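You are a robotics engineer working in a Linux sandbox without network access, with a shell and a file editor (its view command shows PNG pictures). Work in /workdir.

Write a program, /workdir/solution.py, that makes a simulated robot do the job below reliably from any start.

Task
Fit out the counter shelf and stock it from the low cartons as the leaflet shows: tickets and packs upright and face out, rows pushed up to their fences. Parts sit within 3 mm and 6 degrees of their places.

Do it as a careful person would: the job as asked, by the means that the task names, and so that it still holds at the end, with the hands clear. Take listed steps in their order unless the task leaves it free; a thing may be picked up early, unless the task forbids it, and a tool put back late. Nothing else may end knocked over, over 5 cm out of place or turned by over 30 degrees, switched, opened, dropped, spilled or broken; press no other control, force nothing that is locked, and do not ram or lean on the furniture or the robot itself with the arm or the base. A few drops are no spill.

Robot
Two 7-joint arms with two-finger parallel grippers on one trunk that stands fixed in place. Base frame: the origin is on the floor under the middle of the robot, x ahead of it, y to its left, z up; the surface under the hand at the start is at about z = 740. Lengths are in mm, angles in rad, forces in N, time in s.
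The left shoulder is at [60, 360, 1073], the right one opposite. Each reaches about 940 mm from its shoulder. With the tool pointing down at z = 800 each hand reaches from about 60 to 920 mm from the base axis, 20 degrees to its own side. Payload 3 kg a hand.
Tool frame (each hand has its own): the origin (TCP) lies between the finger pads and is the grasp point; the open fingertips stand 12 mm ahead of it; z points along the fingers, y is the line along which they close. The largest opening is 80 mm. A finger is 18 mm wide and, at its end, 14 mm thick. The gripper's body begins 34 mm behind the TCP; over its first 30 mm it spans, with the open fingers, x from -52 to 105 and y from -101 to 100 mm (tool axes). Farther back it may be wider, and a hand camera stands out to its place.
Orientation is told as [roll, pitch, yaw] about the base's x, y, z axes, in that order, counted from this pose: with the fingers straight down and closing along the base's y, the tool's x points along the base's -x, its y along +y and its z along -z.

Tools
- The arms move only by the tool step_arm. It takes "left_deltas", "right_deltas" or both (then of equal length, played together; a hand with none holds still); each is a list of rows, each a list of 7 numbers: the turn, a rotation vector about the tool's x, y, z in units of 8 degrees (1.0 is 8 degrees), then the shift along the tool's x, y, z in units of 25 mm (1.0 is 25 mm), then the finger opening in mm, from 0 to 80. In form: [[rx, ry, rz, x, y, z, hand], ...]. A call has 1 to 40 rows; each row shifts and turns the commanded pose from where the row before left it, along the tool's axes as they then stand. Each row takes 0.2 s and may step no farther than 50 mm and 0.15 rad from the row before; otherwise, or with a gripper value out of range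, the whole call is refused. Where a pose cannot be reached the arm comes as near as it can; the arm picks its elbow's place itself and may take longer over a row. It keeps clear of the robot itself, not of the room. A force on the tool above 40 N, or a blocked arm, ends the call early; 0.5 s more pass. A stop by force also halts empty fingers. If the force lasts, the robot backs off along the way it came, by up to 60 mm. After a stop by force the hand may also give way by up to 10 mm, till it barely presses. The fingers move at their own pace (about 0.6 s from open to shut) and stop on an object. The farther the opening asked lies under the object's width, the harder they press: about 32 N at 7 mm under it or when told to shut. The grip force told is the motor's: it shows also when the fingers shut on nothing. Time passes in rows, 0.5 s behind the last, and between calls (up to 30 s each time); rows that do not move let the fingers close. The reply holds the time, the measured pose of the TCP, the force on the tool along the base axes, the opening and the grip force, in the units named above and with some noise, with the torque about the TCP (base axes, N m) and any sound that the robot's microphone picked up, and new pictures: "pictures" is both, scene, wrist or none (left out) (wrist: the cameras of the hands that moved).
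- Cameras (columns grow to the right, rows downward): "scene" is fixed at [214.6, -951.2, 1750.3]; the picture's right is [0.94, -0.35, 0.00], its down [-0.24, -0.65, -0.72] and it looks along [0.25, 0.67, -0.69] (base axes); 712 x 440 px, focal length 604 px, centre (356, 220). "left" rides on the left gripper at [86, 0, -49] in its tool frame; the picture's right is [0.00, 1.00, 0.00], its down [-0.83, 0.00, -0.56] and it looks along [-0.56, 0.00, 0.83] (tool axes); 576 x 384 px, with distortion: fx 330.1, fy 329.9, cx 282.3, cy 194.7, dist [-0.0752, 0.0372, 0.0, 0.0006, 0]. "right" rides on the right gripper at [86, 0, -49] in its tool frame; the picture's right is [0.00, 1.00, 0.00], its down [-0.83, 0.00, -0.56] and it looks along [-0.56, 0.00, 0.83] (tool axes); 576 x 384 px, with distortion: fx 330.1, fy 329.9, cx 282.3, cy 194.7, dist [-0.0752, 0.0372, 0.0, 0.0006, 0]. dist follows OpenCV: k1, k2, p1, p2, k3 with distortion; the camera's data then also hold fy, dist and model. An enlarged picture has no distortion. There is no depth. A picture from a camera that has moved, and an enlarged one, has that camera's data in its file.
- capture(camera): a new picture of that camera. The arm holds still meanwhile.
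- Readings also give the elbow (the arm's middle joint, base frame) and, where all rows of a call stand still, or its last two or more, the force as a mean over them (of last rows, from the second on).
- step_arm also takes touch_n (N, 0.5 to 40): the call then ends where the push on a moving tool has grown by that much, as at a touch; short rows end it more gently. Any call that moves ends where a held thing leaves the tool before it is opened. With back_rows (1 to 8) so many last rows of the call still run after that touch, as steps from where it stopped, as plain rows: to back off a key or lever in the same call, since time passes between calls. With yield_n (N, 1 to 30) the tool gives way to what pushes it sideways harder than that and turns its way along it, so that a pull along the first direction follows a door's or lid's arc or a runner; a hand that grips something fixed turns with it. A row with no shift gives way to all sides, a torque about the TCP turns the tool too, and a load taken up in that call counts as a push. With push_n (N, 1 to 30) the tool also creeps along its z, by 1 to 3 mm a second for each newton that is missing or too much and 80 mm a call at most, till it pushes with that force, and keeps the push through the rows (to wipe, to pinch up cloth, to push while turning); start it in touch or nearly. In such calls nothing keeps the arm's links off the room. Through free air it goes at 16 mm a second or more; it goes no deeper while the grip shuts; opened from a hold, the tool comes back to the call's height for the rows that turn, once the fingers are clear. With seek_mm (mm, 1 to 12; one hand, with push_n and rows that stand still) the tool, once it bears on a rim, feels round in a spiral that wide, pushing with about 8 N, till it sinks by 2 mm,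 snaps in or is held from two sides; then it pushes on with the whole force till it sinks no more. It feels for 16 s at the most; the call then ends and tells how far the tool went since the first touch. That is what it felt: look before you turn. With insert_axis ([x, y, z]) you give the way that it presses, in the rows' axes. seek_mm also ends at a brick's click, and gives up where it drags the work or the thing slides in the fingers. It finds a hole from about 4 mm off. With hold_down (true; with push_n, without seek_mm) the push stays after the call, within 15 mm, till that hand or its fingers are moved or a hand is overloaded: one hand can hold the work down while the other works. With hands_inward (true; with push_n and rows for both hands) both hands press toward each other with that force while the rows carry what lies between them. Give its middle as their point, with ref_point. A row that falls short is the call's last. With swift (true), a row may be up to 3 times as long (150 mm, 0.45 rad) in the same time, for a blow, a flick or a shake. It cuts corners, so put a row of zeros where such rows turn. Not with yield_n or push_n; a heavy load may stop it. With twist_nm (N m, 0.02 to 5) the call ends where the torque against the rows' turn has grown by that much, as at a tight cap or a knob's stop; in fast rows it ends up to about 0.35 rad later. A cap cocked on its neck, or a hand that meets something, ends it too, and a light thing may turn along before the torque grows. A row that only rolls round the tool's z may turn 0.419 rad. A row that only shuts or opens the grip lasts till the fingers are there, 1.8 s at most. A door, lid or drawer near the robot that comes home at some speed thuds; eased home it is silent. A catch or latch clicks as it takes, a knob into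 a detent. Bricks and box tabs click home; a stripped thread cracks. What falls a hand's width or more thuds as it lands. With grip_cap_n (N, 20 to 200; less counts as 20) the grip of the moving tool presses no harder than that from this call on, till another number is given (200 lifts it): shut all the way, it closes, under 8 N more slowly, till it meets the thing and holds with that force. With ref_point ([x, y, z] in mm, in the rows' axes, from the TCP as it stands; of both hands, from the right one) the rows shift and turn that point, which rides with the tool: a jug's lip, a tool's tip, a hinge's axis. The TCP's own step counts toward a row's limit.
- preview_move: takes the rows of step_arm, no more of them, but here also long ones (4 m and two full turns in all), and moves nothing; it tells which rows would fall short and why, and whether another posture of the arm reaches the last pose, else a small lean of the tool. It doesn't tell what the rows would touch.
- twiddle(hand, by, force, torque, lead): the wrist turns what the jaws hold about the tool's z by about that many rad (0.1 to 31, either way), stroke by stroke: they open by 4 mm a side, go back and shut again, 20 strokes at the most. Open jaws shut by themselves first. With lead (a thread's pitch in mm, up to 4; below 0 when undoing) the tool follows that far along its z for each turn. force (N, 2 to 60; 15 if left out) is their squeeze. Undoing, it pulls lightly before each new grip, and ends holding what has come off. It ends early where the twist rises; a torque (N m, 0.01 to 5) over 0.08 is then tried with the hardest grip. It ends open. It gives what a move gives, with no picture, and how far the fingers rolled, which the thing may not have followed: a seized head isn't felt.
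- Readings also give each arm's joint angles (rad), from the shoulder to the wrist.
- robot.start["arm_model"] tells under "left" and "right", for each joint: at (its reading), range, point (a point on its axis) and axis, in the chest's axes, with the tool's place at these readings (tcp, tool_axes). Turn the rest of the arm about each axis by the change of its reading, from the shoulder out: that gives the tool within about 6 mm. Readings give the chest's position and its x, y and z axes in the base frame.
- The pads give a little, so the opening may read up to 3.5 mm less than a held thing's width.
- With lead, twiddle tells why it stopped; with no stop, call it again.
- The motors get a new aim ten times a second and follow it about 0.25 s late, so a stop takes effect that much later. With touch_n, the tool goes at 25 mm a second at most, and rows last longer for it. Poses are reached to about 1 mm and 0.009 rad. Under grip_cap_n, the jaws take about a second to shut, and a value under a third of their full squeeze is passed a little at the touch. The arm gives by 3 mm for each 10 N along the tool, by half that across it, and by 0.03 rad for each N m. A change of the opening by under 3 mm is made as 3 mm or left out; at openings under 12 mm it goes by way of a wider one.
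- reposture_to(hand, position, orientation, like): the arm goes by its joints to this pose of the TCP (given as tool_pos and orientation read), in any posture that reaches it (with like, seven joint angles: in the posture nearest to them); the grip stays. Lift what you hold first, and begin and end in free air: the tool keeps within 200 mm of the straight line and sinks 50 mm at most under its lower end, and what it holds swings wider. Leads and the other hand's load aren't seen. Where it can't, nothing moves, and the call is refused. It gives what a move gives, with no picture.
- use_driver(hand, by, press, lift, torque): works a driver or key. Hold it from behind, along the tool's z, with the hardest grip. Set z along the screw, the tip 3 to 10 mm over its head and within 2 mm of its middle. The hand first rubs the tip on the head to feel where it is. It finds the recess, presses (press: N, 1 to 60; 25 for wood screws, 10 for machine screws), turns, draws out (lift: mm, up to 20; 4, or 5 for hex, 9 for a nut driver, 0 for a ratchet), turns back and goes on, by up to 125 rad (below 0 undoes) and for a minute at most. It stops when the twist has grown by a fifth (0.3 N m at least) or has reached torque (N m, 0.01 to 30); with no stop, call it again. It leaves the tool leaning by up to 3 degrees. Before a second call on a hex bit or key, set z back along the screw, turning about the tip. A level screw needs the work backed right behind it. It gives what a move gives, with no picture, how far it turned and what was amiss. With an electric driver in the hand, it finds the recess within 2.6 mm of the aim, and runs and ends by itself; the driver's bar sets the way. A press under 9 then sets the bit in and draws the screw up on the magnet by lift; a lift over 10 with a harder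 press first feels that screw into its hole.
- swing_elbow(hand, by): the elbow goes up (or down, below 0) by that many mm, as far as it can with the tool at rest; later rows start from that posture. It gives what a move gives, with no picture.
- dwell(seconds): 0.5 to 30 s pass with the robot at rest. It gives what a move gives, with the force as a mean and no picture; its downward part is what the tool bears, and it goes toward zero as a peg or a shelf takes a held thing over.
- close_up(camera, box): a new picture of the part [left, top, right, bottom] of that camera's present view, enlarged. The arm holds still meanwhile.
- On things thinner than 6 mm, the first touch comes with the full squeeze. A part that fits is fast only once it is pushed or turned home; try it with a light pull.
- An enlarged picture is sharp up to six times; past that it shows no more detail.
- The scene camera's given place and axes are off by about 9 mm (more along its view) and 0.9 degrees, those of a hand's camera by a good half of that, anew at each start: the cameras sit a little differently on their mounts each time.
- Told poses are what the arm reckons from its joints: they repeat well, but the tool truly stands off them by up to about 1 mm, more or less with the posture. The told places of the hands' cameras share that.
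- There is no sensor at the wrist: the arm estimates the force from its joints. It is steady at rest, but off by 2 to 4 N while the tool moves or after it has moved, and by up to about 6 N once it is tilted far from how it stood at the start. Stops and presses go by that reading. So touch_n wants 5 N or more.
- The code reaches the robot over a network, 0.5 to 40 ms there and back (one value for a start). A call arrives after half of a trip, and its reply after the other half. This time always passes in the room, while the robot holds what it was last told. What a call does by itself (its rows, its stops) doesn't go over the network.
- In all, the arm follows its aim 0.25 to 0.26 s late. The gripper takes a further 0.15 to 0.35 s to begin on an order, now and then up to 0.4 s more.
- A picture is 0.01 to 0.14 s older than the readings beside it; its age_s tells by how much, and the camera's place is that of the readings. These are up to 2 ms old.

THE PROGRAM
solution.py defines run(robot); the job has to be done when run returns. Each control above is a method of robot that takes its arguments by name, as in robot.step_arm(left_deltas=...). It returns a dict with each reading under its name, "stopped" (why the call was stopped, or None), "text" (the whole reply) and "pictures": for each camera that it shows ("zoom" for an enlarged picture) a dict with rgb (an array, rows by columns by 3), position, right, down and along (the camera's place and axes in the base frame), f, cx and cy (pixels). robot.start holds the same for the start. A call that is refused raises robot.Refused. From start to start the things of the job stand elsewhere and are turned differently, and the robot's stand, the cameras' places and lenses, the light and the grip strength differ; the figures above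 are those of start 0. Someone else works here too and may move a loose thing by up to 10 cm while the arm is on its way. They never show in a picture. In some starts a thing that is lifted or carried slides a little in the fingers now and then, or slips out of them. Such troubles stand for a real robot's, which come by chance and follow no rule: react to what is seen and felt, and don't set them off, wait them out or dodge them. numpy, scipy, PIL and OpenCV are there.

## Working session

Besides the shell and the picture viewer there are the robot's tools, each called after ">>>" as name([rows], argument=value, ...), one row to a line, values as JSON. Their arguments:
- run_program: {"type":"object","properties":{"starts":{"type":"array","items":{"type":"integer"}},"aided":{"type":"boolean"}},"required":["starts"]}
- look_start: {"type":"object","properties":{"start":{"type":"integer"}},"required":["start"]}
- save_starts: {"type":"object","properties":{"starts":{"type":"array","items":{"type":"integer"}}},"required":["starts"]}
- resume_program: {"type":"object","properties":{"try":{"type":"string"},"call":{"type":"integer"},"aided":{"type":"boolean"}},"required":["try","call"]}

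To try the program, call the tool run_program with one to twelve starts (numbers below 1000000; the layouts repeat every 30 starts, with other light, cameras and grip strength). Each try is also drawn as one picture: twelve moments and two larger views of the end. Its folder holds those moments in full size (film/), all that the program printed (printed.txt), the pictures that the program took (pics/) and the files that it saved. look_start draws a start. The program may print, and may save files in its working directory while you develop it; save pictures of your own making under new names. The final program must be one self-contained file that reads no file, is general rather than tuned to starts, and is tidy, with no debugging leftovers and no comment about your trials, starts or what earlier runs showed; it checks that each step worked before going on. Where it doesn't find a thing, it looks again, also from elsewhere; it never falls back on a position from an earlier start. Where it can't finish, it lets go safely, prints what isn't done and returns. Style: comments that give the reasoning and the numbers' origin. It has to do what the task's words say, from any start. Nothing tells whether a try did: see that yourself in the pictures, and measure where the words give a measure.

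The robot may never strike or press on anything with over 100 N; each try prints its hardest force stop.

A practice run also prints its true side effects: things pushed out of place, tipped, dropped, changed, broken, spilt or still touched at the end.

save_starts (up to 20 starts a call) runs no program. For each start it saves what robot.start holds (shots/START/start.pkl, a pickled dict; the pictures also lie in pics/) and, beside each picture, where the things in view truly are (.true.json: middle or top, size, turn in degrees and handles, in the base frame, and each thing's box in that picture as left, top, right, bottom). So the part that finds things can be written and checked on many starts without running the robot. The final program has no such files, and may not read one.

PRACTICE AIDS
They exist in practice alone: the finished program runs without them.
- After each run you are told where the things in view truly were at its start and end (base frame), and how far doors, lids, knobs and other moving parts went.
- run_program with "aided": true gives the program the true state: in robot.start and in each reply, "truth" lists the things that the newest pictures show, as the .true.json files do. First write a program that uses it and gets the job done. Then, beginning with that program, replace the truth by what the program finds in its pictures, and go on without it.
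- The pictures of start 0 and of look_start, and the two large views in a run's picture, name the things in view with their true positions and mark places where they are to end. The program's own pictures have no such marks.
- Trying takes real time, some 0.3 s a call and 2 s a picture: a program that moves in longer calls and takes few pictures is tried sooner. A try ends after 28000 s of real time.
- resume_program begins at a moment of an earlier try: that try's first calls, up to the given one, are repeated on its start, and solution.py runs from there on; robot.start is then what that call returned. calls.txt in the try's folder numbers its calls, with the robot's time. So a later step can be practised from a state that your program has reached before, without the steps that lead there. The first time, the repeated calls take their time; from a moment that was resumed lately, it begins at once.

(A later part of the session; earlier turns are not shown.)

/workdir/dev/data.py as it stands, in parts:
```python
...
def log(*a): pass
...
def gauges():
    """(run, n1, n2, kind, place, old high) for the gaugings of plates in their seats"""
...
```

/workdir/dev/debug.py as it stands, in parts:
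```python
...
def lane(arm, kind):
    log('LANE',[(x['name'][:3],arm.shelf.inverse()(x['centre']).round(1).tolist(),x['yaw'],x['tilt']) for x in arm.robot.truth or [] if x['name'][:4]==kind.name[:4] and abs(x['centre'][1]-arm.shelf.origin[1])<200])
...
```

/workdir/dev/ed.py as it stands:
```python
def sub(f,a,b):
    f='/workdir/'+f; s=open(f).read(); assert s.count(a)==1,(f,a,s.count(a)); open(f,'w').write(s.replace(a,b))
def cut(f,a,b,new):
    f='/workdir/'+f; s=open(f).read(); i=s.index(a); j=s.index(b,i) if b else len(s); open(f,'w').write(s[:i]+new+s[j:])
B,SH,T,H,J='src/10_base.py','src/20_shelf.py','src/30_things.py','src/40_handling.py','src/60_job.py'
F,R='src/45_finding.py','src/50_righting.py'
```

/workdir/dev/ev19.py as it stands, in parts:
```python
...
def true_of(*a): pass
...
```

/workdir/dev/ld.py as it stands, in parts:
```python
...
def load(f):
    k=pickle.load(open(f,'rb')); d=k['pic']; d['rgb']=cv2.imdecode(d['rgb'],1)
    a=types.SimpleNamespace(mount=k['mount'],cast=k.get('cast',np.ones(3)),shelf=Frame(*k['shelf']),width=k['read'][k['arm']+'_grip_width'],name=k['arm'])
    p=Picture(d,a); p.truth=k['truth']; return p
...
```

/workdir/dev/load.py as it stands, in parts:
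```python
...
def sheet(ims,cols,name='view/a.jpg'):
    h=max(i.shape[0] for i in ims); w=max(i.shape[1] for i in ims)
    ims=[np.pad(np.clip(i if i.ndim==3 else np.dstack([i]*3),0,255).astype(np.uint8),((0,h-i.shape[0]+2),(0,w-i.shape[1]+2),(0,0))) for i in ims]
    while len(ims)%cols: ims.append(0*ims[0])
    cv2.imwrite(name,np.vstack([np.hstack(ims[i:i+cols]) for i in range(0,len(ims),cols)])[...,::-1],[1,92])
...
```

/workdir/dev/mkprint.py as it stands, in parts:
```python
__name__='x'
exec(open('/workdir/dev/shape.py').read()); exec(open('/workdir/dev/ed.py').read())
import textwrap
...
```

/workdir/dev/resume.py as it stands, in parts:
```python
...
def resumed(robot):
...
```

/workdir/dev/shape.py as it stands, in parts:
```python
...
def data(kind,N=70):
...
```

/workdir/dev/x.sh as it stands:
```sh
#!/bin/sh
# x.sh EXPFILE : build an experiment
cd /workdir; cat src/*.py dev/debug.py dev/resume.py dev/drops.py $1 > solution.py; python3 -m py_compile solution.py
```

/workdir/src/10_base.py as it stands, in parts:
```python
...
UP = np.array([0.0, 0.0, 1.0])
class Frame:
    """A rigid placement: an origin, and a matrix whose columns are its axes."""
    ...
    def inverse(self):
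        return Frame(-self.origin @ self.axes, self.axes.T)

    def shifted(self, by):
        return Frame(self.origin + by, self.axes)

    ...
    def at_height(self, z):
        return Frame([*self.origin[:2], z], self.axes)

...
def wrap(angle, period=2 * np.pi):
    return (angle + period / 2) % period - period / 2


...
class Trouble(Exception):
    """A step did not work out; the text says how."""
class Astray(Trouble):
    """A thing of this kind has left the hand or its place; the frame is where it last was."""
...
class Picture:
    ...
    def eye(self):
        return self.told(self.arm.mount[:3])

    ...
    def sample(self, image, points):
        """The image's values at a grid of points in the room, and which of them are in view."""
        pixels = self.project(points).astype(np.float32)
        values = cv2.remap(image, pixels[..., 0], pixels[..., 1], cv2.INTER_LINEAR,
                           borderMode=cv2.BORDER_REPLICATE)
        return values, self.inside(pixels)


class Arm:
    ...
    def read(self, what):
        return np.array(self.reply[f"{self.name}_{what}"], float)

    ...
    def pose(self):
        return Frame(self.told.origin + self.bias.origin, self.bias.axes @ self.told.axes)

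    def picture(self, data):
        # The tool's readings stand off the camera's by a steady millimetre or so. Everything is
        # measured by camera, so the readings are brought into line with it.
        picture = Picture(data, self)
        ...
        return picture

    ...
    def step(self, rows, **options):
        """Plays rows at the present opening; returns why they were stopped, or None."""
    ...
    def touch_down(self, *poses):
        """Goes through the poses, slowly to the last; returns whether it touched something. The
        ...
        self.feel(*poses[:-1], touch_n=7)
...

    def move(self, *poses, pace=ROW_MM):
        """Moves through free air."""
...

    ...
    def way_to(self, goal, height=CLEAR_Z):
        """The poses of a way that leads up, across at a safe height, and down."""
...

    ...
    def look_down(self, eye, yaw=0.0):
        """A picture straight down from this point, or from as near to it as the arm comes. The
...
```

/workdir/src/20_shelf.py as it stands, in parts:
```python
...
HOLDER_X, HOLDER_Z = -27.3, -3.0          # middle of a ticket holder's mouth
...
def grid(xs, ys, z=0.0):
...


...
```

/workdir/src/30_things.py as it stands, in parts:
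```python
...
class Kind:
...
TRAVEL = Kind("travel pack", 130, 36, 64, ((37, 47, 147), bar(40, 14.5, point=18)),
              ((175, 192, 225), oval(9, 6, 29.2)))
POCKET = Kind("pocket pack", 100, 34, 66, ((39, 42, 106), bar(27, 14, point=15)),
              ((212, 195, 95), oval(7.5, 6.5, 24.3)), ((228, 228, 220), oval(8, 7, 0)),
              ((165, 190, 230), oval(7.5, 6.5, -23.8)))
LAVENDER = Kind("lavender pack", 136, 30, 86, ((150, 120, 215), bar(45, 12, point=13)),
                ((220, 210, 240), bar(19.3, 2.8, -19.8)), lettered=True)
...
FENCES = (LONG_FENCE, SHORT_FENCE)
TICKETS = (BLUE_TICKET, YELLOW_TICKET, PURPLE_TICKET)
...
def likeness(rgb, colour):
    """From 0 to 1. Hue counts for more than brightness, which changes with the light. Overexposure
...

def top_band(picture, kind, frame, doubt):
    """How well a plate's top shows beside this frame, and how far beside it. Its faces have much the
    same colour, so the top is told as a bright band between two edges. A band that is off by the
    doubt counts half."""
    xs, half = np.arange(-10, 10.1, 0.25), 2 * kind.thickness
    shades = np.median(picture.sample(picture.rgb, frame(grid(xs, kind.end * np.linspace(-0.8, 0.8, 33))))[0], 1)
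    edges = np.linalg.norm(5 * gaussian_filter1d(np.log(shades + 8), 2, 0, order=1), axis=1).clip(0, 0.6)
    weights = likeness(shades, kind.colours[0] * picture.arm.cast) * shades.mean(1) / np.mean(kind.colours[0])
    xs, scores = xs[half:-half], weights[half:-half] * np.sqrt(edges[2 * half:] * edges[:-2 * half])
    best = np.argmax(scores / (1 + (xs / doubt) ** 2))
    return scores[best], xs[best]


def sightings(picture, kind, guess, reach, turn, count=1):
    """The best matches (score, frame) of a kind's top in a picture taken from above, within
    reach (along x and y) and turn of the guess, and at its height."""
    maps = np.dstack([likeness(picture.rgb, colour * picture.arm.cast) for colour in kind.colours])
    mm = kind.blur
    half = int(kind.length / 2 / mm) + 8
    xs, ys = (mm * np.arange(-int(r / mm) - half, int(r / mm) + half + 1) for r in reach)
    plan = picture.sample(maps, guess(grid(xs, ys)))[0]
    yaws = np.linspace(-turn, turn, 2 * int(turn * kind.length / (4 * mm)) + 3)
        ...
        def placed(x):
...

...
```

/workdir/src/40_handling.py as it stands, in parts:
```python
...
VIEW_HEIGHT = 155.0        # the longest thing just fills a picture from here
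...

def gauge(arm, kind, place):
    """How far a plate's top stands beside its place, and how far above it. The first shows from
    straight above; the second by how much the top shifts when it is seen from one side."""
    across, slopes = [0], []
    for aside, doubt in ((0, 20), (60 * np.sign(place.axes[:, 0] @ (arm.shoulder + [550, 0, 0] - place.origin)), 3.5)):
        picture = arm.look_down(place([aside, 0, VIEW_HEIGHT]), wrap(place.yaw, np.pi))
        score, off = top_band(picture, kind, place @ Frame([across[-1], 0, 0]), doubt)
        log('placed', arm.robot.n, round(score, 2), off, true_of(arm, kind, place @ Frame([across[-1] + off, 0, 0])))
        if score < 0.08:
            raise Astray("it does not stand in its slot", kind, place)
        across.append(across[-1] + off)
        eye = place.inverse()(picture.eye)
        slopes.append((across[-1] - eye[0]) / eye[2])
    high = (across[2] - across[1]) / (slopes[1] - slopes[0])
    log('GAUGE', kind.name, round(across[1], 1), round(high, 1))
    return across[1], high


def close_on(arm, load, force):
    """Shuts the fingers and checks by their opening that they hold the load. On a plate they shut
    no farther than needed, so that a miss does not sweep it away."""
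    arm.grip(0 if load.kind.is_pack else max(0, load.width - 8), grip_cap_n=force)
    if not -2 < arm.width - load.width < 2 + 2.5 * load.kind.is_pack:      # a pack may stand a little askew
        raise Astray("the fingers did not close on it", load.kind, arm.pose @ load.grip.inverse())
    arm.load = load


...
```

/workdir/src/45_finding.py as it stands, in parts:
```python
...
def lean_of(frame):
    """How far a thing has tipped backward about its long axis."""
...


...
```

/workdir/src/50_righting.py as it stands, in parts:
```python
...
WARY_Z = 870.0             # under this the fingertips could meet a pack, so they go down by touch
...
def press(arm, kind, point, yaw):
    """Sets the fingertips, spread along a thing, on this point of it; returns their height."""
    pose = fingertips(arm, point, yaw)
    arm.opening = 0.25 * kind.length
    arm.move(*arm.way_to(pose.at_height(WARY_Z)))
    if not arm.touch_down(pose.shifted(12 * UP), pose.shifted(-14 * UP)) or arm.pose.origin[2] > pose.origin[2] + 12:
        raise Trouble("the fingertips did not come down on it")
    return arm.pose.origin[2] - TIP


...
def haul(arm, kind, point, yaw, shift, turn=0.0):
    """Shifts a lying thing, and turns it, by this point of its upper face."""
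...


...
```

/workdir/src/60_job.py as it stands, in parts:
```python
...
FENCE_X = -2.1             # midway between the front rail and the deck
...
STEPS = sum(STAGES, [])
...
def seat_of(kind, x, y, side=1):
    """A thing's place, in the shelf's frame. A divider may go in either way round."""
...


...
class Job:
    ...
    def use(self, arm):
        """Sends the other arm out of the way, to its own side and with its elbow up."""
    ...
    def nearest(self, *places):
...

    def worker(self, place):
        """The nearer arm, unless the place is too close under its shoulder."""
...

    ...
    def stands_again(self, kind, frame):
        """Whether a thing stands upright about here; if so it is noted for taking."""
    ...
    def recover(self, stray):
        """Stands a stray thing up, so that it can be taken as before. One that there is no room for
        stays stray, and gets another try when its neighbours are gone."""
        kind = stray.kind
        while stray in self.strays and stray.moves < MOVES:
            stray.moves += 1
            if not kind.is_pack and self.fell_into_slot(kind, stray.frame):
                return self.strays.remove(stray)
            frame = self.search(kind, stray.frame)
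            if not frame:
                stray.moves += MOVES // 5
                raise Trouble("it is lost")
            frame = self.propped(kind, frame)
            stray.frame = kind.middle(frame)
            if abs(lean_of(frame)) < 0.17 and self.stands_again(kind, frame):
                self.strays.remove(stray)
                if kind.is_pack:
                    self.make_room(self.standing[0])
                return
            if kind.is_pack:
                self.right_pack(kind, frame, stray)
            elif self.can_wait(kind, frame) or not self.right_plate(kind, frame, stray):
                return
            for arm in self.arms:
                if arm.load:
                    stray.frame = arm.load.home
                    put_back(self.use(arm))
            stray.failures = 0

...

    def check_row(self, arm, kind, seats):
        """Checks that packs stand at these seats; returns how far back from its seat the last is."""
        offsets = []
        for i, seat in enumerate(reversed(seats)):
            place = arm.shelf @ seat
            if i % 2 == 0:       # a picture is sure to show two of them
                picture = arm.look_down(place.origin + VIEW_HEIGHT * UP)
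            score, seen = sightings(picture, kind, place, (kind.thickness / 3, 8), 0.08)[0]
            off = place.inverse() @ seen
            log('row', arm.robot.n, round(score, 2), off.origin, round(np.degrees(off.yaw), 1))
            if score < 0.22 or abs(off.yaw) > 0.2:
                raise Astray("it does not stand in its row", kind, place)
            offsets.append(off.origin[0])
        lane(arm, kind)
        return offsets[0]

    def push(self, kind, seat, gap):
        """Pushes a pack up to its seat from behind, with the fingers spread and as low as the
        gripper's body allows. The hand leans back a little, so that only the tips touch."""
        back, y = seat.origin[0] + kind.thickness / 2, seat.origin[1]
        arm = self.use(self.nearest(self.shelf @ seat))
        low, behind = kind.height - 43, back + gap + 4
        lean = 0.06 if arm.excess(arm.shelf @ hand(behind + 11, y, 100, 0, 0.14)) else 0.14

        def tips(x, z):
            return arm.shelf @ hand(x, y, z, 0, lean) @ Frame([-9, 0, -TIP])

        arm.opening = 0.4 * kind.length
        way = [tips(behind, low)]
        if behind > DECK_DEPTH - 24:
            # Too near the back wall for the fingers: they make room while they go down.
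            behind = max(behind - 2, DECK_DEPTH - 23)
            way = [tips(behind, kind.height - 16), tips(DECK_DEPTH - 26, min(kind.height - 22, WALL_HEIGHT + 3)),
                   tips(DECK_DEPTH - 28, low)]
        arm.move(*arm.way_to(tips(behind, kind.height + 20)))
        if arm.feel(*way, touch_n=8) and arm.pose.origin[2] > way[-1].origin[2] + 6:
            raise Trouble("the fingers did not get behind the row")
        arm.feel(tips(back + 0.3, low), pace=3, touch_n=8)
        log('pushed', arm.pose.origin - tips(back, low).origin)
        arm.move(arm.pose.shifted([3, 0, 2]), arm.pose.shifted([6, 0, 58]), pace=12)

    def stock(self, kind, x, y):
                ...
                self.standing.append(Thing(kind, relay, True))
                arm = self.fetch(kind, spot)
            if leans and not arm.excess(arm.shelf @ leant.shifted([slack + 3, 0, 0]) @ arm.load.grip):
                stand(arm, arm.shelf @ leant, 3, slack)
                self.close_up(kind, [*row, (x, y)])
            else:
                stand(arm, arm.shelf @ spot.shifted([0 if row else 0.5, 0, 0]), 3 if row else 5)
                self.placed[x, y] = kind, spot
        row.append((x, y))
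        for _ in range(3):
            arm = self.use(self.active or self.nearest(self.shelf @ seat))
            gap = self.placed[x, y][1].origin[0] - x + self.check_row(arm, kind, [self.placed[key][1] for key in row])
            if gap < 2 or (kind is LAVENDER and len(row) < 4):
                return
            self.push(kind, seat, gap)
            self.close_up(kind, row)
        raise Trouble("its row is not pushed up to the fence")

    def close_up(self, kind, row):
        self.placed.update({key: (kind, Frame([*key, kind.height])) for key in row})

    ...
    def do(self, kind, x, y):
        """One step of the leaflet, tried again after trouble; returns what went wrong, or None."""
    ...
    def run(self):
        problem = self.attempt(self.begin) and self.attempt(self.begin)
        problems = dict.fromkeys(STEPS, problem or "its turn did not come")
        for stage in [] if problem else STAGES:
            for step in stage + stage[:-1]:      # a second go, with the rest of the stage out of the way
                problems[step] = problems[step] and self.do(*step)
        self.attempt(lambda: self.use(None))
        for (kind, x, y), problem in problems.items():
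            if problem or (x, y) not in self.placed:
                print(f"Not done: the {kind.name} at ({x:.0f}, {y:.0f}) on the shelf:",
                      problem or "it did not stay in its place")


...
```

```bash
cd /workdir; cat dev/ev19.py; cat dev/load.py; sed -n "/^def gauges/,/^def /p" dev/data.py; python3 dev/ev19.py 067 | tail -30
```

```text
# gauge offline; and scores of empty seats
exec(open('/workdir/dev/data.py').read())
def true_of(*a): pass
SC=[]
def log(*a):
    if a[0]=='placed': SC.append(a[2])
R=[];E=[]
for d,a,b,k,place,old in gauges():
    if sys.argv[1:] and d[14:17] not in sys.argv[1:]: continue
    p,q=load(d,a),load(d,b); ID=f"{d[14:17]}_{d.split('start')[1]}:{b}"
    def go(k,place):
        P=[p,q]; SC.clear(); arm=types.SimpleNamespace(shoulder=np.zeros(3),robot=types.SimpleNamespace(n=0),look_down=lambda *a:P.pop(0))
        try: return (*gauge(arm,k,place),min(SC))
        except Astray: return 99,99,min(SC)
    R.append((ID,k.name,*go(k,place)))
    if k in FENCES: E.append((ID,*go(TICKETS[len(E)%3],place@Frame([HOLDER_X-FENCE_X,0,8]))))
for w in ('div','fence','ticket'): print(w,*np.percentile([r[2:] for r in R if w in r[1]],[0,2,50,98,100],axis=0).T)
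print([(r[0],r[1][:3],round(r[3])) for r in R if abs(r[3])>4])
print('empty passed',[(e[0],np.round(e[1:],2)) for e in E if abs(e[1])<=7 and abs(e[2])<=6][:5],sum(abs(e[1])<=7 and abs(e[2])<=6 for e in E),len(E))
import pickle,glob,sys,types
import numpy as np,cv2
np.set_printoptions(precision=2,suppress=True,linewidth=200)
for f in sorted(glob.glob('/workdir/src/*.py')): exec(compile(open(f).read(),f,'exec'))
def load(d,n):
    k=pickle.load(open(f'{d}/p{int(n):03d}.pkl','rb')); data=dict(k['pic']); data['rgb']=cv2.imdecode(data['rgb'],1)
    a=types.SimpleNamespace(name=k['arm'],side=1 if k['arm']=='left' else -1,mount=k['mount'],bleed=k['bleed'],shelf=k['shelf'] and Frame(*k['shelf']),width=k['read'][k['arm']+'_grip_width'],cast=k.get('cast'))
    p=Picture(data,a); p.k=k
    if a.cast is None and int(n)>24: a.cast=cast_of(d,a.name)
    return p
def index(d): return pickle.load(open(d+'/index.pk','rb'))
def sheet(ims,cols,name='view/a.jpg'):
    h=max(i.shape[0] for i in ims); w=max(i.shape[1] for i in ims)
    ims=[np.pad(np.clip(i if i.ndim==3 else np.dstack([i]*3),0,255).astype(np.uint8),((0,h-i.shape[0]+2),(0,w-i.shape[1]+2),(0,0))) for i in ims]
    while len(ims)%cols: ims.append(0*ims[0])
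    cv2.imwrite(name,np.vstack([np.hstack(ims[i:i+cols]) for i in range(0,len(ims),cols)])[...,::-1],[1,92])
import functools
@functools.lru_cache(None)
def cast_of(d,h):
    P=[p for p in [load(d,f[-7:-4]) for f in sorted(glob.glob(d+'/p*.pkl'))[:10]] if p.arm.name==h]; p=P[4]
    v,ok=p.sample(p.rgb,p.arm.shelf(grid(np.arange(10,140,5.),np.arange(-200,200,5.)))); m=np.median(v[ok],0); return m/m[1]/DECK_TINT
def gauges():
    """(run, n1, n2, kind, place, old high) for the gaugings of plates in their seats"""
    out=[]
    for d in sorted(glob.glob('/workdir/runs/*')):
        if int(d.split('/')[-1][:3])<46 or not os.path.exists(d+'/p004.pkl') or not os.path.exists(d+'/p028.pkl'): continue
        ns=[]; step=None; ok=False
        for l in open(d+'/log.txt'):
            m=re.match(r'===== (.*) (\S+) (\S+)',l)
            if m: step=(KN[m[1]],float(m[2]),float(m[3])); ok=False
            if l.startswith('HELD'): ok=True
            if l.startswith('placed'): ns.append(int(l.split()[1]))
            if ok and (l.startswith('GAUGE') or 'does not stand in its slot' in l and len(ns)==2):
                p=load(d,ns[-2]); out.append((d,ns[-2],ns[-1],step[0],p.arm.shelf@seat_of(*step),float(l.split()[-1]) if l[0]=='G' else 99))
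            if l.startswith(('GAUGE','ASTRAY')): ns=[]
    return out
def survey_pics(d):
div [-4.   -3.5  -0.25  0.5   3.5 ] [-2.56 -1.31  0.    1.3   1.91] [0.3  0.3  0.55 0.7  0.72]
fence [-3.75 -2.97  0.    3.25  3.25] [-1.29 -0.8   0.    0.79  1.28] [0.17 0.23 0.52 0.66 0.67]
ticket [-5.5  -5.45 -0.12  4.25  5.25] [-9.47 -3.82 -0.64  1.3   1.92] [0.09 0.1  0.43 0.6  0.63]
[('067_8:250', 'pur', -9)]
empty passed [] 0 40
```

```bash
cd /workdir; cat > dev/ev21.py <<'E'
# first-view lean vs truth
exec(open('/workdir/dev/data.py').read())
R=[];ims=[]
for d,a,b,k,place,old in gauges():
    if k not in TICKETS: continue
    p,q=load(d,a),load(d,b); ID=f"{d[14:17]}_{d.split('start')[1]}:{a}"
    s,x=top_band(p,k,place,20); s2,x2=top_band(q,k,place@Frame([x,0,0]),3.5); s3,x3=top_band(q,k,place,20)
    T=[t for t in (p.k['truth'] or [])+(q.k['truth'] or []) if t['name'][:4]==k.name[:4]]
    tilt=T[0]['tilt'] if T else None
    R.append((ID,k.name[:3],round(s,2),x,round(s2,2),x+x2,round(s3,2),x3,tilt))
    if abs(x2)>1.1 or min(s,s2)<0.17 or tilt is not None and abs(abs(x)-0.89*tilt)>2:
        print(*R[-1])
        if len(ims)<20:
          for pic in (p,q): ims.append(cv2.resize(pic.sample(pic.rgb,place(grid(np.arange(-12,12.1,.25),np.arange(-46,46,.25))))[0],None,fx=1,fy=1))
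print(len(R)); sheet(ims,4)
E
python3 dev/ev21.py
```

```text
063_95:248 pur 0.3 -2.25 0.45 -1.0 0.46 -0.75 None
063_99:267 pur 0.17 -5.25 0.51 -5.75 0.52 -6.0 None
067_1037:251 pur 0.12 4.0 0.3 4.75 0.31 5.0 6
067_1037:259 pur 0.14 4.25 0.35 4.75 0.35 5.0 6
067_1037:267 pur 0.14 -0.25 0.51 0.0 0.51 0.0 0
067_1075:458 yel 0.1 -0.5 0.58 0.25 0.58 0.25 0
067_18:263 pur 0.37 -1.0 0.31 0.5 0.31 0.5 0
067_19:235 pur 0.09 2.0 0.35 1.75 0.35 1.75 2
067_8:248 pur 0.4 1.0 0.44 4.5 0.46 4.75 6
125
```

View /workdir/view/a.jpg

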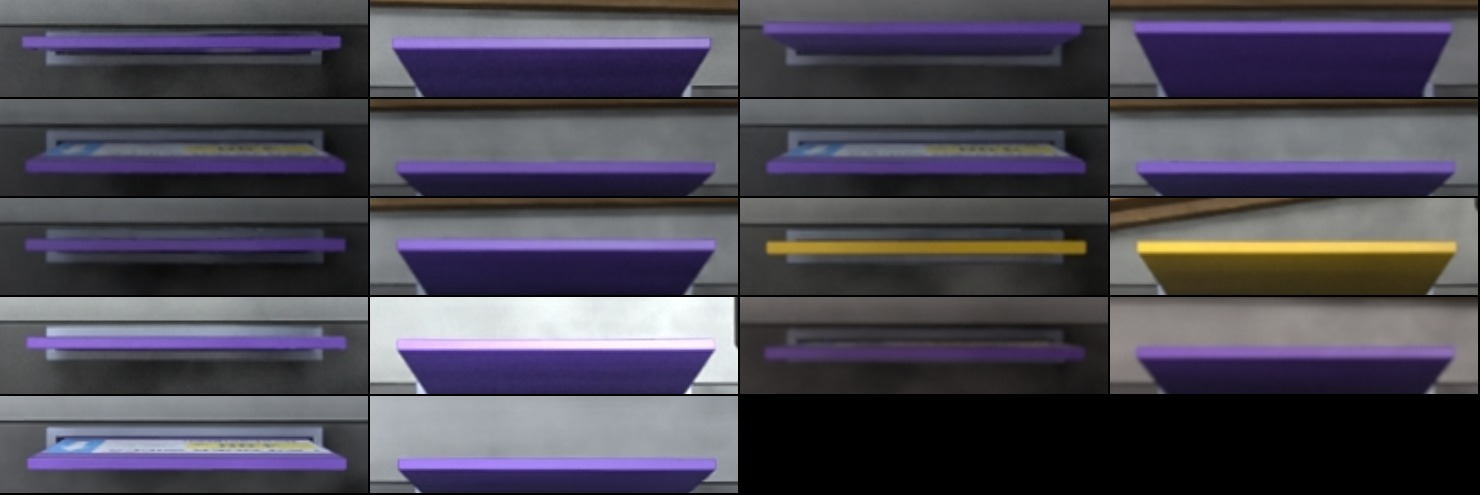

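```bash
cd /workdir; cat > dev/ev22.py <<'E'
exec(open('/workdir/dev/data.py').read())
def tb(picture, kind, frame, doubt, mode):
    xs, half = np.arange(-10, 10.1, 0.25), 2 * kind.thickness
    shades = np.median(picture.sample(picture.rgb, frame(grid(xs, kind.end * np.linspace(-0.8, 0.8, 33))))[0], 1)
    edges = np.linalg.norm(5 * gaussian_filter1d(np.log(shades + 8), 2, 0, order=1), axis=1).clip(0, 0.6)
    L=likeness(shades, kind.colours[0] * picture.arm.cast); B=shades.mean(1) / np.mean(kind.colours[0])
    W=L*B if mode==0 else L*B.clip(0,1.1) if mode==1 else L*B**.5 if mode==2 else L*B.clip(0,1.1)**.5
    E=np.sqrt(edges[2 * half:] * edges[:-2 * half])
    xs, scores = xs[half:-half], W[half:-half] * E
    sc=scores / (1 + (xs / doubt) ** 2)
    best = np.argmax(sc)
    far=abs(xs-xs[best])>2
    return scores[best], xs[best], sc[far].max()/sc[best]
G=[(d,a,b,k,place,load(d,a),load(d,b)) for d,a,b,k,place,old in gauges() if d[14:17] in ('060','061','062','063','067')]
for mode in range(4):
    R=[];E=[]
    def go(p,q,k,place):
        s,x,r=tb(p,k,place,20,mode); s2,x2,_=tb(q,k,place@Frame([x,0,0]),3.5,mode)
        sl=[(xx-place.inverse()(pp.eye)[0])/place.inverse()(pp.eye)[2] for xx,pp in ((x,p),(x+x2,q))]
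        return s,s2,x,x2/(sl[1]-sl[0]),r
    for d,a,b,k,place,p,q in G:
        ID=f"{d[14:17]}_{d.split('start')[1]}:{a}"
        R.append((ID,k.name[:3],*go(p,q,k,place)))
        if k in FENCES:
            for t in TICKETS: E.append(go(p,q,t,place@Frame([HOLDER_X-FENCE_X,0,8])))
    A=np.array([r[2:] for r in R]);E=np.array(E)
    print('mode',mode,len(R),'s1',np.percentile(A[:,0],[0,1,5]),'s2',np.percentile(A[:,1],[0,1,5]),'max',np.percentile(A[:,:2].max(1),[0,1,5]),'high',np.percentile(A[:,3],[0,1,99,100]))
    print('  empty s1',np.percentile(E[:,0],[50,90,100]),'s2',np.percentile(E[:,1],[50,90,100]),'min',np.percentile(E[:,:2].min(1),[50,90,100]))
    print('  ambig',[(r[0],r[1],round(r[6],2)) for r in R if r[6]>.8])
    print('  high',[(r[0],r[1],round(r[5],1)) for r in R if abs(r[5])>3.5])
E
python3 dev/ev22.py 2>&1 | sed 's/np.float[0-9]*//g'
```

```text
mode 0 289 s1 [0.09 0.14 0.25] s2 [0.3  0.31 0.4 ] max [0.3  0.36 0.43] high [-9.47 -3.27  1.91  5.58]
  empty s1 [0.21 0.41 0.47] s2 [0.02 0.07 0.44] min [0.02 0.06 0.44]
  ambig [('063_92:159', 'div', (0.88)), ('067_1037:251', 'pur', (0.8)), ('067_1037:259', 'pur', (0.83)), ('067_18:255', 'pur', (0.9)), ('067_8:248', 'pur', (0.94))]
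  high [('063_92:129', 'div', (5.6)), ('067_18:263', 'pur', (-3.9)), ('067_8:248', 'pur', (-9.5))]
mode 1 289 s1 [0.09 0.14 0.25] s2 [0.19 0.3  0.35] max [0.3  0.35 0.38] high [-3.95 -2.63  1.91  6.9 ]
  empty s1 [0.2  0.3  0.39] s2 [0.02 0.06 0.31] min [0.02 0.06 0.31]
  ambig [('067_1037:251', 'pur', (0.8)), ('067_1037:259', 'pur', (0.83)), ('067_11:130', 'lon', (0.81)), ('067_18:123', 'lon', (0.8)), ('067_18:141', 'sho', (0.81)), ('067_8:248', 'pur', (0.81))]
  high [('063_92:129', 'div', (5.6)), ('063_92:159', 'div', (6.9)), ('067_18:263', 'pur', (-3.9))]
mode 2 289 s1 [0.13 0.17 0.28] s2 [0.23 0.33 0.37] max [0.32 0.35 0.39] high [-3.95 -2.7   1.92  6.9 ]
  empty s1 [0.2  0.33 0.41] s2 [0.03 0.07 0.35] min [0.03 0.07 0.34]
  ambig [('067_11:130', 'lon', (0.83)), ('067_11:148', 'sho', (0.8)), ('067_18:123', 'lon', (0.83)), ('067_18:141', 'sho', (0.84)), ('067_8:248', 'pur', (0.88))]
  high [('063_92:129', 'div', (5.6)), ('063_92:159', 'div', (6.9)), ('067_18:263', 'pur', (-3.9))]
mode 3 289 s1 [0.13 0.17 0.27] s2 [0.18 0.28 0.34] max [0.32 0.34 0.37] high [-3.95 -2.63  1.92  6.9 ]
  empty s1 [0.19 0.29 0.37] s2 [0.03 0.07 0.3 ] min [0.03 0.07 0.3 ]
  ambig [('067_11:130', 'lon', (0.84)), ('067_11:148', 'sho', (0.81)), ('067_18:123', 'lon', (0.84)), ('067_18:141', 'sho', (0.85))]
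  high [('063_92:129', 'div', (5.6)), ('063_92:159', 'div', (6.9)), ('067_18:263', 'pur', (-3.9))]
```

```bash
cd /workdir; cat > dev/ev22.py <<'E'
exec(open('/workdir/dev/data.py').read())
def tb(picture, kind, frame, mode):
    xs, half = np.arange(-12, 12.1, 0.25), 2 * kind.thickness
    shades = np.median(picture.sample(picture.rgb, frame(grid(xs, kind.end * np.linspace(-0.8, 0.8, 33))))[0], 1)
    edges = np.linalg.norm(5 * gaussian_filter1d(np.log(shades + 8), 2, 0, order=1), axis=1).clip(0, 0.6)
    L=likeness(shades, kind.colours[0] * picture.arm.cast); B=shades.mean(1) / np.mean(kind.colours[0])
    W=L*B if mode==0 else L*B.clip(0,1.3) if mode==1 else L*B**.5 if mode==2 else L*B.clip(0,1.3)**.7
    E=np.sqrt(edges[2 * half:] * edges[:-2 * half])
    return xs[half:-half], W[half:-half] * E
G=[(d,a,b,k,place,load(d,a),load(d,b)) for d,a,b,k,place,old in gauges()]
for mode in range(4):
    R=[];E=[];U=[]
    def go(p,q,k,place):
        xs,s1=tb(p,k,place,mode); xs,s2=tb(q,k,place,mode)
        S=np.outer(s1,s2)/(1+((xs-xs[:,None])/3.5)**2); i,j=np.unravel_index(S.argmax(),S.shape)
        sl=[(xx-place.inverse()(pp.eye)[0])/place.inverse()(pp.eye)[2] for xx,pp in ((xs[i],p),(xs[j],q))]
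        return s1[i],s2[j],xs[i],(xs[j]-xs[i])/(sl[1]-sl[0]),S[abs(xs-xs[i])>2].max()/S.max(),S.max()
    for d,a,b,k,place,p,q in G:
        ID=f"{d[14:17]}_{d.split('start')[1]}:{a}"
        R.append((ID,k.name[:3],*go(p,q,k,place)))
        U.append(go(p,q,k,place.shifted(-9*UP)))
        if k in FENCES:
            for t in TICKETS: E.append(go(p,q,t,place@Frame([HOLDER_X-FENCE_X,0,8])))
    A=np.array([r[2:] for r in R]);E=np.array(E);U=np.array(U)
    print('mode',mode,len(R),'S',100*np.percentile(A[:,5],[0,1,5]),'high',np.percentile(A[:,3],[0,1,99,100]),'raised missed',np.sum(U[:,3]<6))
    ok=(abs(E[:,2])<7.5)&(abs(E[:,3])<6)
    print('  empty',len(E),ok.sum(),100*np.percentile(E[ok,5],[50,90,100]))
    print('  ambig',[(r[0],r[1],round(r[6],2)) for r in R if r[6]>.7])
    print('  high',[(r[0],r[1],round(r[5],1)) for r in R if abs(r[5])>3.5])
E
python3 dev/ev22.py 2>&1 | sed 's/np.float[0-9]*//g'
```

```text
mode 0 423 S [3.29 5.5  9.85] high [-3.31 -2.45  1.78  7.4 ] raised missed 86
  empty 345 157 [0.57 1.71 2.82]
  ambig []
  high [('047_73:360', 'lon', (7.4)), ('047_73:440', 'lon', (6.7)), ('063_92:129', 'div', (3.8))]
mode 1 423 S [3.29 5.5  9.47] high [-3.31 -2.45  1.78  7.4 ] raised missed 86
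  empty 345 159 [0.55 1.54 2.37]
  ambig [('063_92:159', 'div', (0.79))]
  high [('047_73:360', 'lon', (7.4)), ('047_73:440', 'lon', (6.7))]
mode 2 423 S [ 4.33  6.56 10.06] high [-3.31 -2.01  1.78  7.4 ] raised missed 98
  empty 345 158 [0.64 1.69 2.57]
  ambig [('063_92:159', 'div', (0.75))]
  high [('047_73:360', 'lon', (7.4)), ('047_73:440', 'lon', (6.1))]
mode 3 423 S [3.88 6.09 9.94] high [-3.31 -2.01  1.78  7.4 ] raised missed 92
  empty 345 159 [0.61 1.59 2.36]
  ambig [('063_92:159', 'div', (0.87))]
  high [('047_73:360', 'lon', (7.4)), ('047_73:440', 'lon', (6.7))]
```

```bash
cd /workdir; grep -n "^from scipy\|^import\|^from" src/10_base.py; python3 - <<'E'
exec(open('dev/ed.py').read())
cut(T,'def top_band(','def sightings(','''def top_bands(picture, kind, frame):
    """The places (score, offset) beside this frame where a plate's top may be. Its faces have much
    the same colour, so the top is told as a bright band between two edges."""
    xs, half = np.arange(-12, 12.1, 0.25), 2 * kind.thickness
    lines = picture.sample(picture.rgb, frame(grid(xs, kind.end * np.linspace(-0.8, 0.8, 33))))[0]
    shades = np.median(lines, 1)
    edges = np.linalg.norm(5 * gaussian_filter1d(np.log(shades + 8), 2, 0, order=1), axis=1).clip(0, 0.6)
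    weights = likeness(shades, kind.colours[0] * picture.arm.cast) * shades.mean(1) / np.mean(kind.colours[0])
    scores = weights[half:-half] * np.sqrt(edges[2 * half:] * edges[:-2 * half])
    return [(scores[i], xs[half + i]) for i in np.flatnonzero(scores == maximum_filter1d(scores, 5))]


''')
cut(H,'def gauge(','def close_on(','''def gauge(arm, kind, place):
    """How far a plate's top stands beside its place, and how far above it. The first shows from
    straight above; the second by how much the top shifts when it is seen from one side."""
    bands, eyes = [], []
    for aside in (0, 60 * np.sign(place.axes[:, 0] @ (arm.shoulder + [550, 0, 0] - place.origin))):
        picture = arm.look_down(place([aside, 0, VIEW_HEIGHT]), wrap(place.yaw, np.pi))
        bands.append(top_bands(picture, kind, place))
        eyes.append(place.inverse()(picture.eye))
    # Two bands that agree are likelier: a pair that is 3.5 mm apart counts half.
    score, *offsets = max((first * second / (1 + ((a - b) / 3.5) ** 2), a, b)
                          for first, a in bands[0] for second, b in bands[1])
    log('placed', arm.robot.n - 2); log('placed', arm.robot.n, round(score, 3), offsets, true_of(arm, kind, place @ Frame([offsets[0], 0, 0])))
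    if score < 0.018:        # half of what a plate scores in the gripper's shadow
        raise Astray("it does not stand in its slot", kind, place)
    slopes = [(offset - eye[0]) / eye[2] for offset, eye in zip(offsets, eyes)]
    high = (offsets[1] - offsets[0]) / (slopes[1] - slopes[0])
    log('GAUGE', kind.name, round(offsets[0], 1), round(high, 1))
    return offsets[0], high


''')
sub(R,'''    arm.move(*arm.way_to(pose.at_height(WARY_Z)))
    if not arm.touch_down(pose.shifted(12 * UP), pose.shifted(-14 * UP)) or arm.pose.origin[2] > pose.origin[2] + 12:
''','''    arm.move(*arm.way_to(pose.at_height(max(WARY_Z, pose.origin[2] + 25))))
    touched = arm.touch_down(pose.shifted(12 * UP), pose.shifted(-14 * UP))
    if not touched or arm.pose.origin[2] > pose.origin[2] + 12:
''')
cut(J,'    def check_row(','    def push(','''    def check_row(self, arm, kind, seats):
        """Checks that packs stand at these seats; returns how far off its seat the last one is. A pack
        may be hard to make out from above its neighbour, in the gripper's shadow; then it gets a picture
        of its own."""
        offsets = []
        for i, seat in enumerate(reversed(seats)):
            place = arm.shelf @ seat
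            for aside in (None, 0, 25)[1 - i % 2:]:
                if aside is not None:
                    picture = arm.look_down(place([0, arm.side * aside, VIEW_HEIGHT]))
                score, seen = sightings(picture, kind, place, (kind.thickness / 3, 8), 0.08)[0]
                off = place.inverse() @ seen
                log('row', arm.robot.n, round(score, 2), off.origin, round(np.degrees(off.yaw), 1))
                if score > 0.22 and abs(off.yaw) < 0.2:
                    break
            else:
                raise Astray("it does not stand in its row", kind, place)
            offsets.append(off.origin)
        lane(arm, kind)
        return offsets[0]

''')
cut(J,'        row.append((x, y))\n','    def close_up(','''        self.line_up(kind, [*row, (x, y)])

    def line_up(self, kind, row):
        """Sees that the last pack of a row is in the middle of its lane and pushed up to the others."""
        seat = Frame([*row[-1], kind.height])
        for attempt in range(5):
            arm = self.use(self.active or self.nearest(self.shelf @ seat))
            spots = [self.placed[key][1] for key in row]
            top = spots[-1].origin + self.check_row(arm, kind, spots)
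            gap, aside, _ = top - seat.origin
            if abs(aside) > 2.2 and attempt < 2:
                arm = self.use(self.worker(self.shelf @ seat))
                haul(arm, kind, arm.shelf(top), arm.shelf.yaw, -aside * arm.shelf.axes[:, 1])
            elif gap < 2 or (kind is LAVENDER and len(row) < 4):
                return
            else:
                self.push(kind, seat, gap)
                self.close_up(kind, row)
        raise Trouble("its row is not pushed up to the fence")

''')
sub(J,'''                problems[step] = problems[step] and self.do(*step)
''','''                if problems[step] or step[1:] not in self.placed:
                    problems[step] = self.do(*step)
''')
sub(J,'for step in stage + stage[:-1]:      # a second go','for step in 2 * stage:      # a second go')
sub(J,'''            if abs(lean_of(frame)) < 0.17 and self.stands_again(kind, frame):''','''            # A squat pack cannot rest at a small lean, so one that seems to is upright.
            if abs(lean_of(frame)) < (0.24 if kind in (TRAVEL, POCKET) else 0.17) and self.stands_again(kind, frame):''')
E
grep -n "ndimage" src/10_base.py; cat dev/resume.py
```

```text
12:from collections import Counter, namedtuple
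14:import cv2
15:import numpy as np
16:from scipy.ndimage import gaussian_filter, gaussian_filter1d, map_coordinates
17:from scipy.optimize import least_squares, minimize
18:from scipy.spatial.transform import Rotation
16:from scipy.ndimage import gaussian_filter, gaussian_filter1d, map_coordinates
# ---- resume harness: RESUME=(run dir, call) set before this file
import glob as _gl
def resumed(robot):
    robot = Spy(robot)
    pics = {}
    for h in ('left', 'right'):
        r = robot.r.capture(camera=h); pics[h] = r['pictures'][h]
    robot.start = dict(robot.start); robot.start.update({k: v for k, v in r.items() if k != 'pictures'}); robot.start['pictures'] = pics
    robot.n = RESUME[1] + 2
    job = Job(robot)
    for f in sorted(_gl.glob(f'/workdir/runs/{RESUME[0]}/p*.pkl')):
        k = _pk.load(open(f, 'rb')); a = job.arms[k['arm'] == 'right']
        if k['shelf']: a.mount, a.bleed, a.shelf = k['mount'], k['bleed'], Frame(*k['shelf'])
        a.cast=k.get('cast',np.ones(3))
    for a in job.arms: a.opening = min(80, a.width) if a.read('grip_force') < 5 else 0
    job.shelf = job.arms[1].shelf; job.rack=(job.shelf @ Frame([RACK_X, 0, 0])).at_height(RACK_Z)
    return job
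def after_plates(robot):
    global RESUME
    RESUME=min([('048_start76',267),('048_start77',315),('048_start78',265),('048_start79',232)],key=lambda r:np.linalg.norm(np.subtract(_pk.load(open(f'/workdir/runs/{r[0]}/p{r[1]}.pkl','rb'))['read']['right_tool_pos'],robot.start['right_tool_pos'])))
    job=resumed(robot)
    job.placed={(x,y):(k,seat_of(k,x,y)) for k,x,y in STEPS[:10]}
    return job
```

```bash
cd /workdir; sed -i 's/gaussian_filter1d, map_coordinates$/gaussian_filter1d, map_coordinates, maximum_filter1d/' src/10_base.py; sed -i "s/if a\[0\]=='placed': SC/if a[0]=='placed' and a[2:]: SC/" dev/ev19.py; python3 dev/ev19.py; grep -B3 "===== travel pack 18" runs/067_start1037/log.txt | cut -c1-100
cat > dev/exp19.py <<'E'
RESUME=('067_start1037',269)
_stand=stand; _n=[0]
def stand(arm,place,*a):
    _n[0]+=1
    return _stand(arm,place.shifted([0,3.2*(-1)**_n[0],0]),*a)
def run(robot):
    job=resumed(robot)
    job.placed={(x,y):(k,seat_of(k,x,y)) for k,x,y in STEPS[:10]}
    for kind,x,y in STEPS[10:]:
        p=job.do(kind,x,y)
        if p: print('FAILED',p); break
    job.use(None)
E
dev/x.sh dev/exp19.py
```

```text
div [-4.5  -2.95 -0.25  3.25  3.5 ] [-2.56 -1.97  0.    1.53  6.18] [0.11 0.13 0.33 0.51 0.56]
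fence [-3.75 -3.68  0.    2.75  3.25] [-1.33 -1.31  0.    3.18  9.15] [0.05 0.08 0.28 0.44 0.44]
ticket [-5.75 -5.5   0.    4.89  5.25] [-3.99 -3.6  -0.65  1.95  2.65] [0.03 0.05 0.22 0.45 0.51]
[('047_73:362', 'lon', 9), ('047_73:442', 'lon', 7), ('063_92:131', 'div', 6)]
empty passed [('049_82:144', array([2.75, 0.62, 0.02])), ('063_97:124', array([ 3.  , -2.45,  0.03])), ('067_7:142', array([ 2.75, -0.6 ,  0.02]))] 3 115
   #269 t501.5 r n1 [605.0, -36.8, 872.7] [0.005, 0.595, 1.573] F[2.0, 1.1, -3.5] w79.8/80 g0.0 {'pi
placed 269 0.51 0.25 err [0.17 1.27 0.13] yaw 0.0 tilt 0
GAUGE purple ticket -0.2 -0.6
===== travel pack 18.0 130.0
```

```bash
cd /workdir; cat > /tmp/v.py <<'E'
exec(open('/workdir/dev/data.py').read())
ims=[]
for d,a,b,k,place,old in gauges():
    if '063_start92' in d and a in (129,159):
        for pic in (load(d,a),load(d,b)):
            ims.append(pic.sample(pic.rgb,place(grid(np.arange(-12,12.1,.25),np.arange(-80,80,.25))))[0])
            print([(round(float(s),2),float(x)) for s,x in top_bands(pic,k,place) if s>.08])
sheet(ims,2)
E
python3 /tmp/v.py
```

```text
[(0.71, -0.5)]
[(0.5, 2.0)]
[(0.47, -0.5), (0.54, 2.25)]
[(0.63, 2.5)]
```

View /workdir/view/a.jpg

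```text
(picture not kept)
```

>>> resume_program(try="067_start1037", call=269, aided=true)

```text
start 1037: the program ran to its end; ended at 1365 s after 355 calls; force stops 0; side effects: none; picture: runs/068_start1037/film.png
truly, at the start (base frame, mm): lane divider middle [464.0, 173.0, 774.0], turned -89.0 degrees; lane divider middle [467.0, -27.0, 774.0], turned -89.0 degrees; lane divider middle [495.0, 173.0, 774.0], turned -89.0 degrees; lane divider middle [498.0, -27.0, 774.0], turned -89.0 degrees; long front fence middle [432.0, 221.0, 767.0], turned -89.0 degrees; blue price ticket middle [405.0, -53.0, 771.0], turned -89.0 degrees; short front fence middle [434.0, 72.0, 767.0], turned -89.0 degrees; yellow price ticket middle [401.0, 197.0, 771.0], turned -89.0 degrees; long front fence middle [436.0, -77.0, 767.0], turned -89.0 degrees; purple price ticket middle [403.0, 72.0, 771.0], turned -89.0 degrees; lavender wipes pack middle [494.0, 404.0, 787.0], turned -82.0 degrees; pocket wipes pack middle [557.0, 411.0, 777.0], turned -86.0 degrees; travel wipes pack middle [619.0, 418.0, 776.0], turned -83.0 degrees; lavender wipes pack middle [682.0, 424.0, 787.0], turned 95.0 degrees; pocket wipes pack middle [744.0, 431.0, 777.0], turned -82.0 degrees; travel wipes pack middle [493.0, -279.0, 776.0], turned -90.0 degrees
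truly, at the end (base frame, mm): lane divider middle [642.0, 108.0, 784.0], turned 0.0 degrees; lane divider middle [642.0, -156.0, 784.0], turned -180.0 degrees; lane divider middle [641.0, 254.0, 784.0], turned 0.0 degrees; lane divider middle [642.0, -4.0, 784.0], turned -180.0 degrees; long front fence middle [564.0, 180.0, 777.0], turned -90.0 degrees; blue price ticket middle [539.0, 181.0, 782.0], turned -90.0 degrees; short front fence middle [564.0, 51.0, 777.0], turned -90.0 degrees; yellow price ticket middle [540.0, 51.0, 781.0], turned -90.0 degrees; long front fence middle [564.0, -80.0, 777.0], turned -90.0 degrees; purple price ticket middle [538.0, -80.0, 781.0], turned -90.0 degrees; lavender wipes pack middle [618.0, -76.0, 783.0], turned -87.0 degrees; pocket wipes pack middle [617.0, 53.0, 801.0], turned -90.0 degrees; travel wipes pack middle [658.0, 178.0, 800.0], turned -90.0 degrees; lavender wipes pack middle [683.0, 424.0, 787.0], turned 96.0 degrees; pocket wipes pack middle [653.0, 53.0, 801.0], turned -90.0 degrees; travel wipes pack middle [584.0, 179.0, 800.0], turned -90.0 degrees
 378 something is in the way where it is to stand;
 384 pocket pack it was put back; L397:tNone? 485 something is in the way where it is to stand;
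 491 lavender pack it was put back; L504:t13
 522 lavender pack it does not stand in its row; L535:t21? 553 something is in the way where it is to stand;
 559 lavender pack it was put back; L572:t0 584 something is in the way where it is to stand;
 590 lavender pack it was put back; L603:t0 615 something is in the way where it is to stand;
 621 lavender pack it was put back;FAILED something is in the way where it is to stand
```

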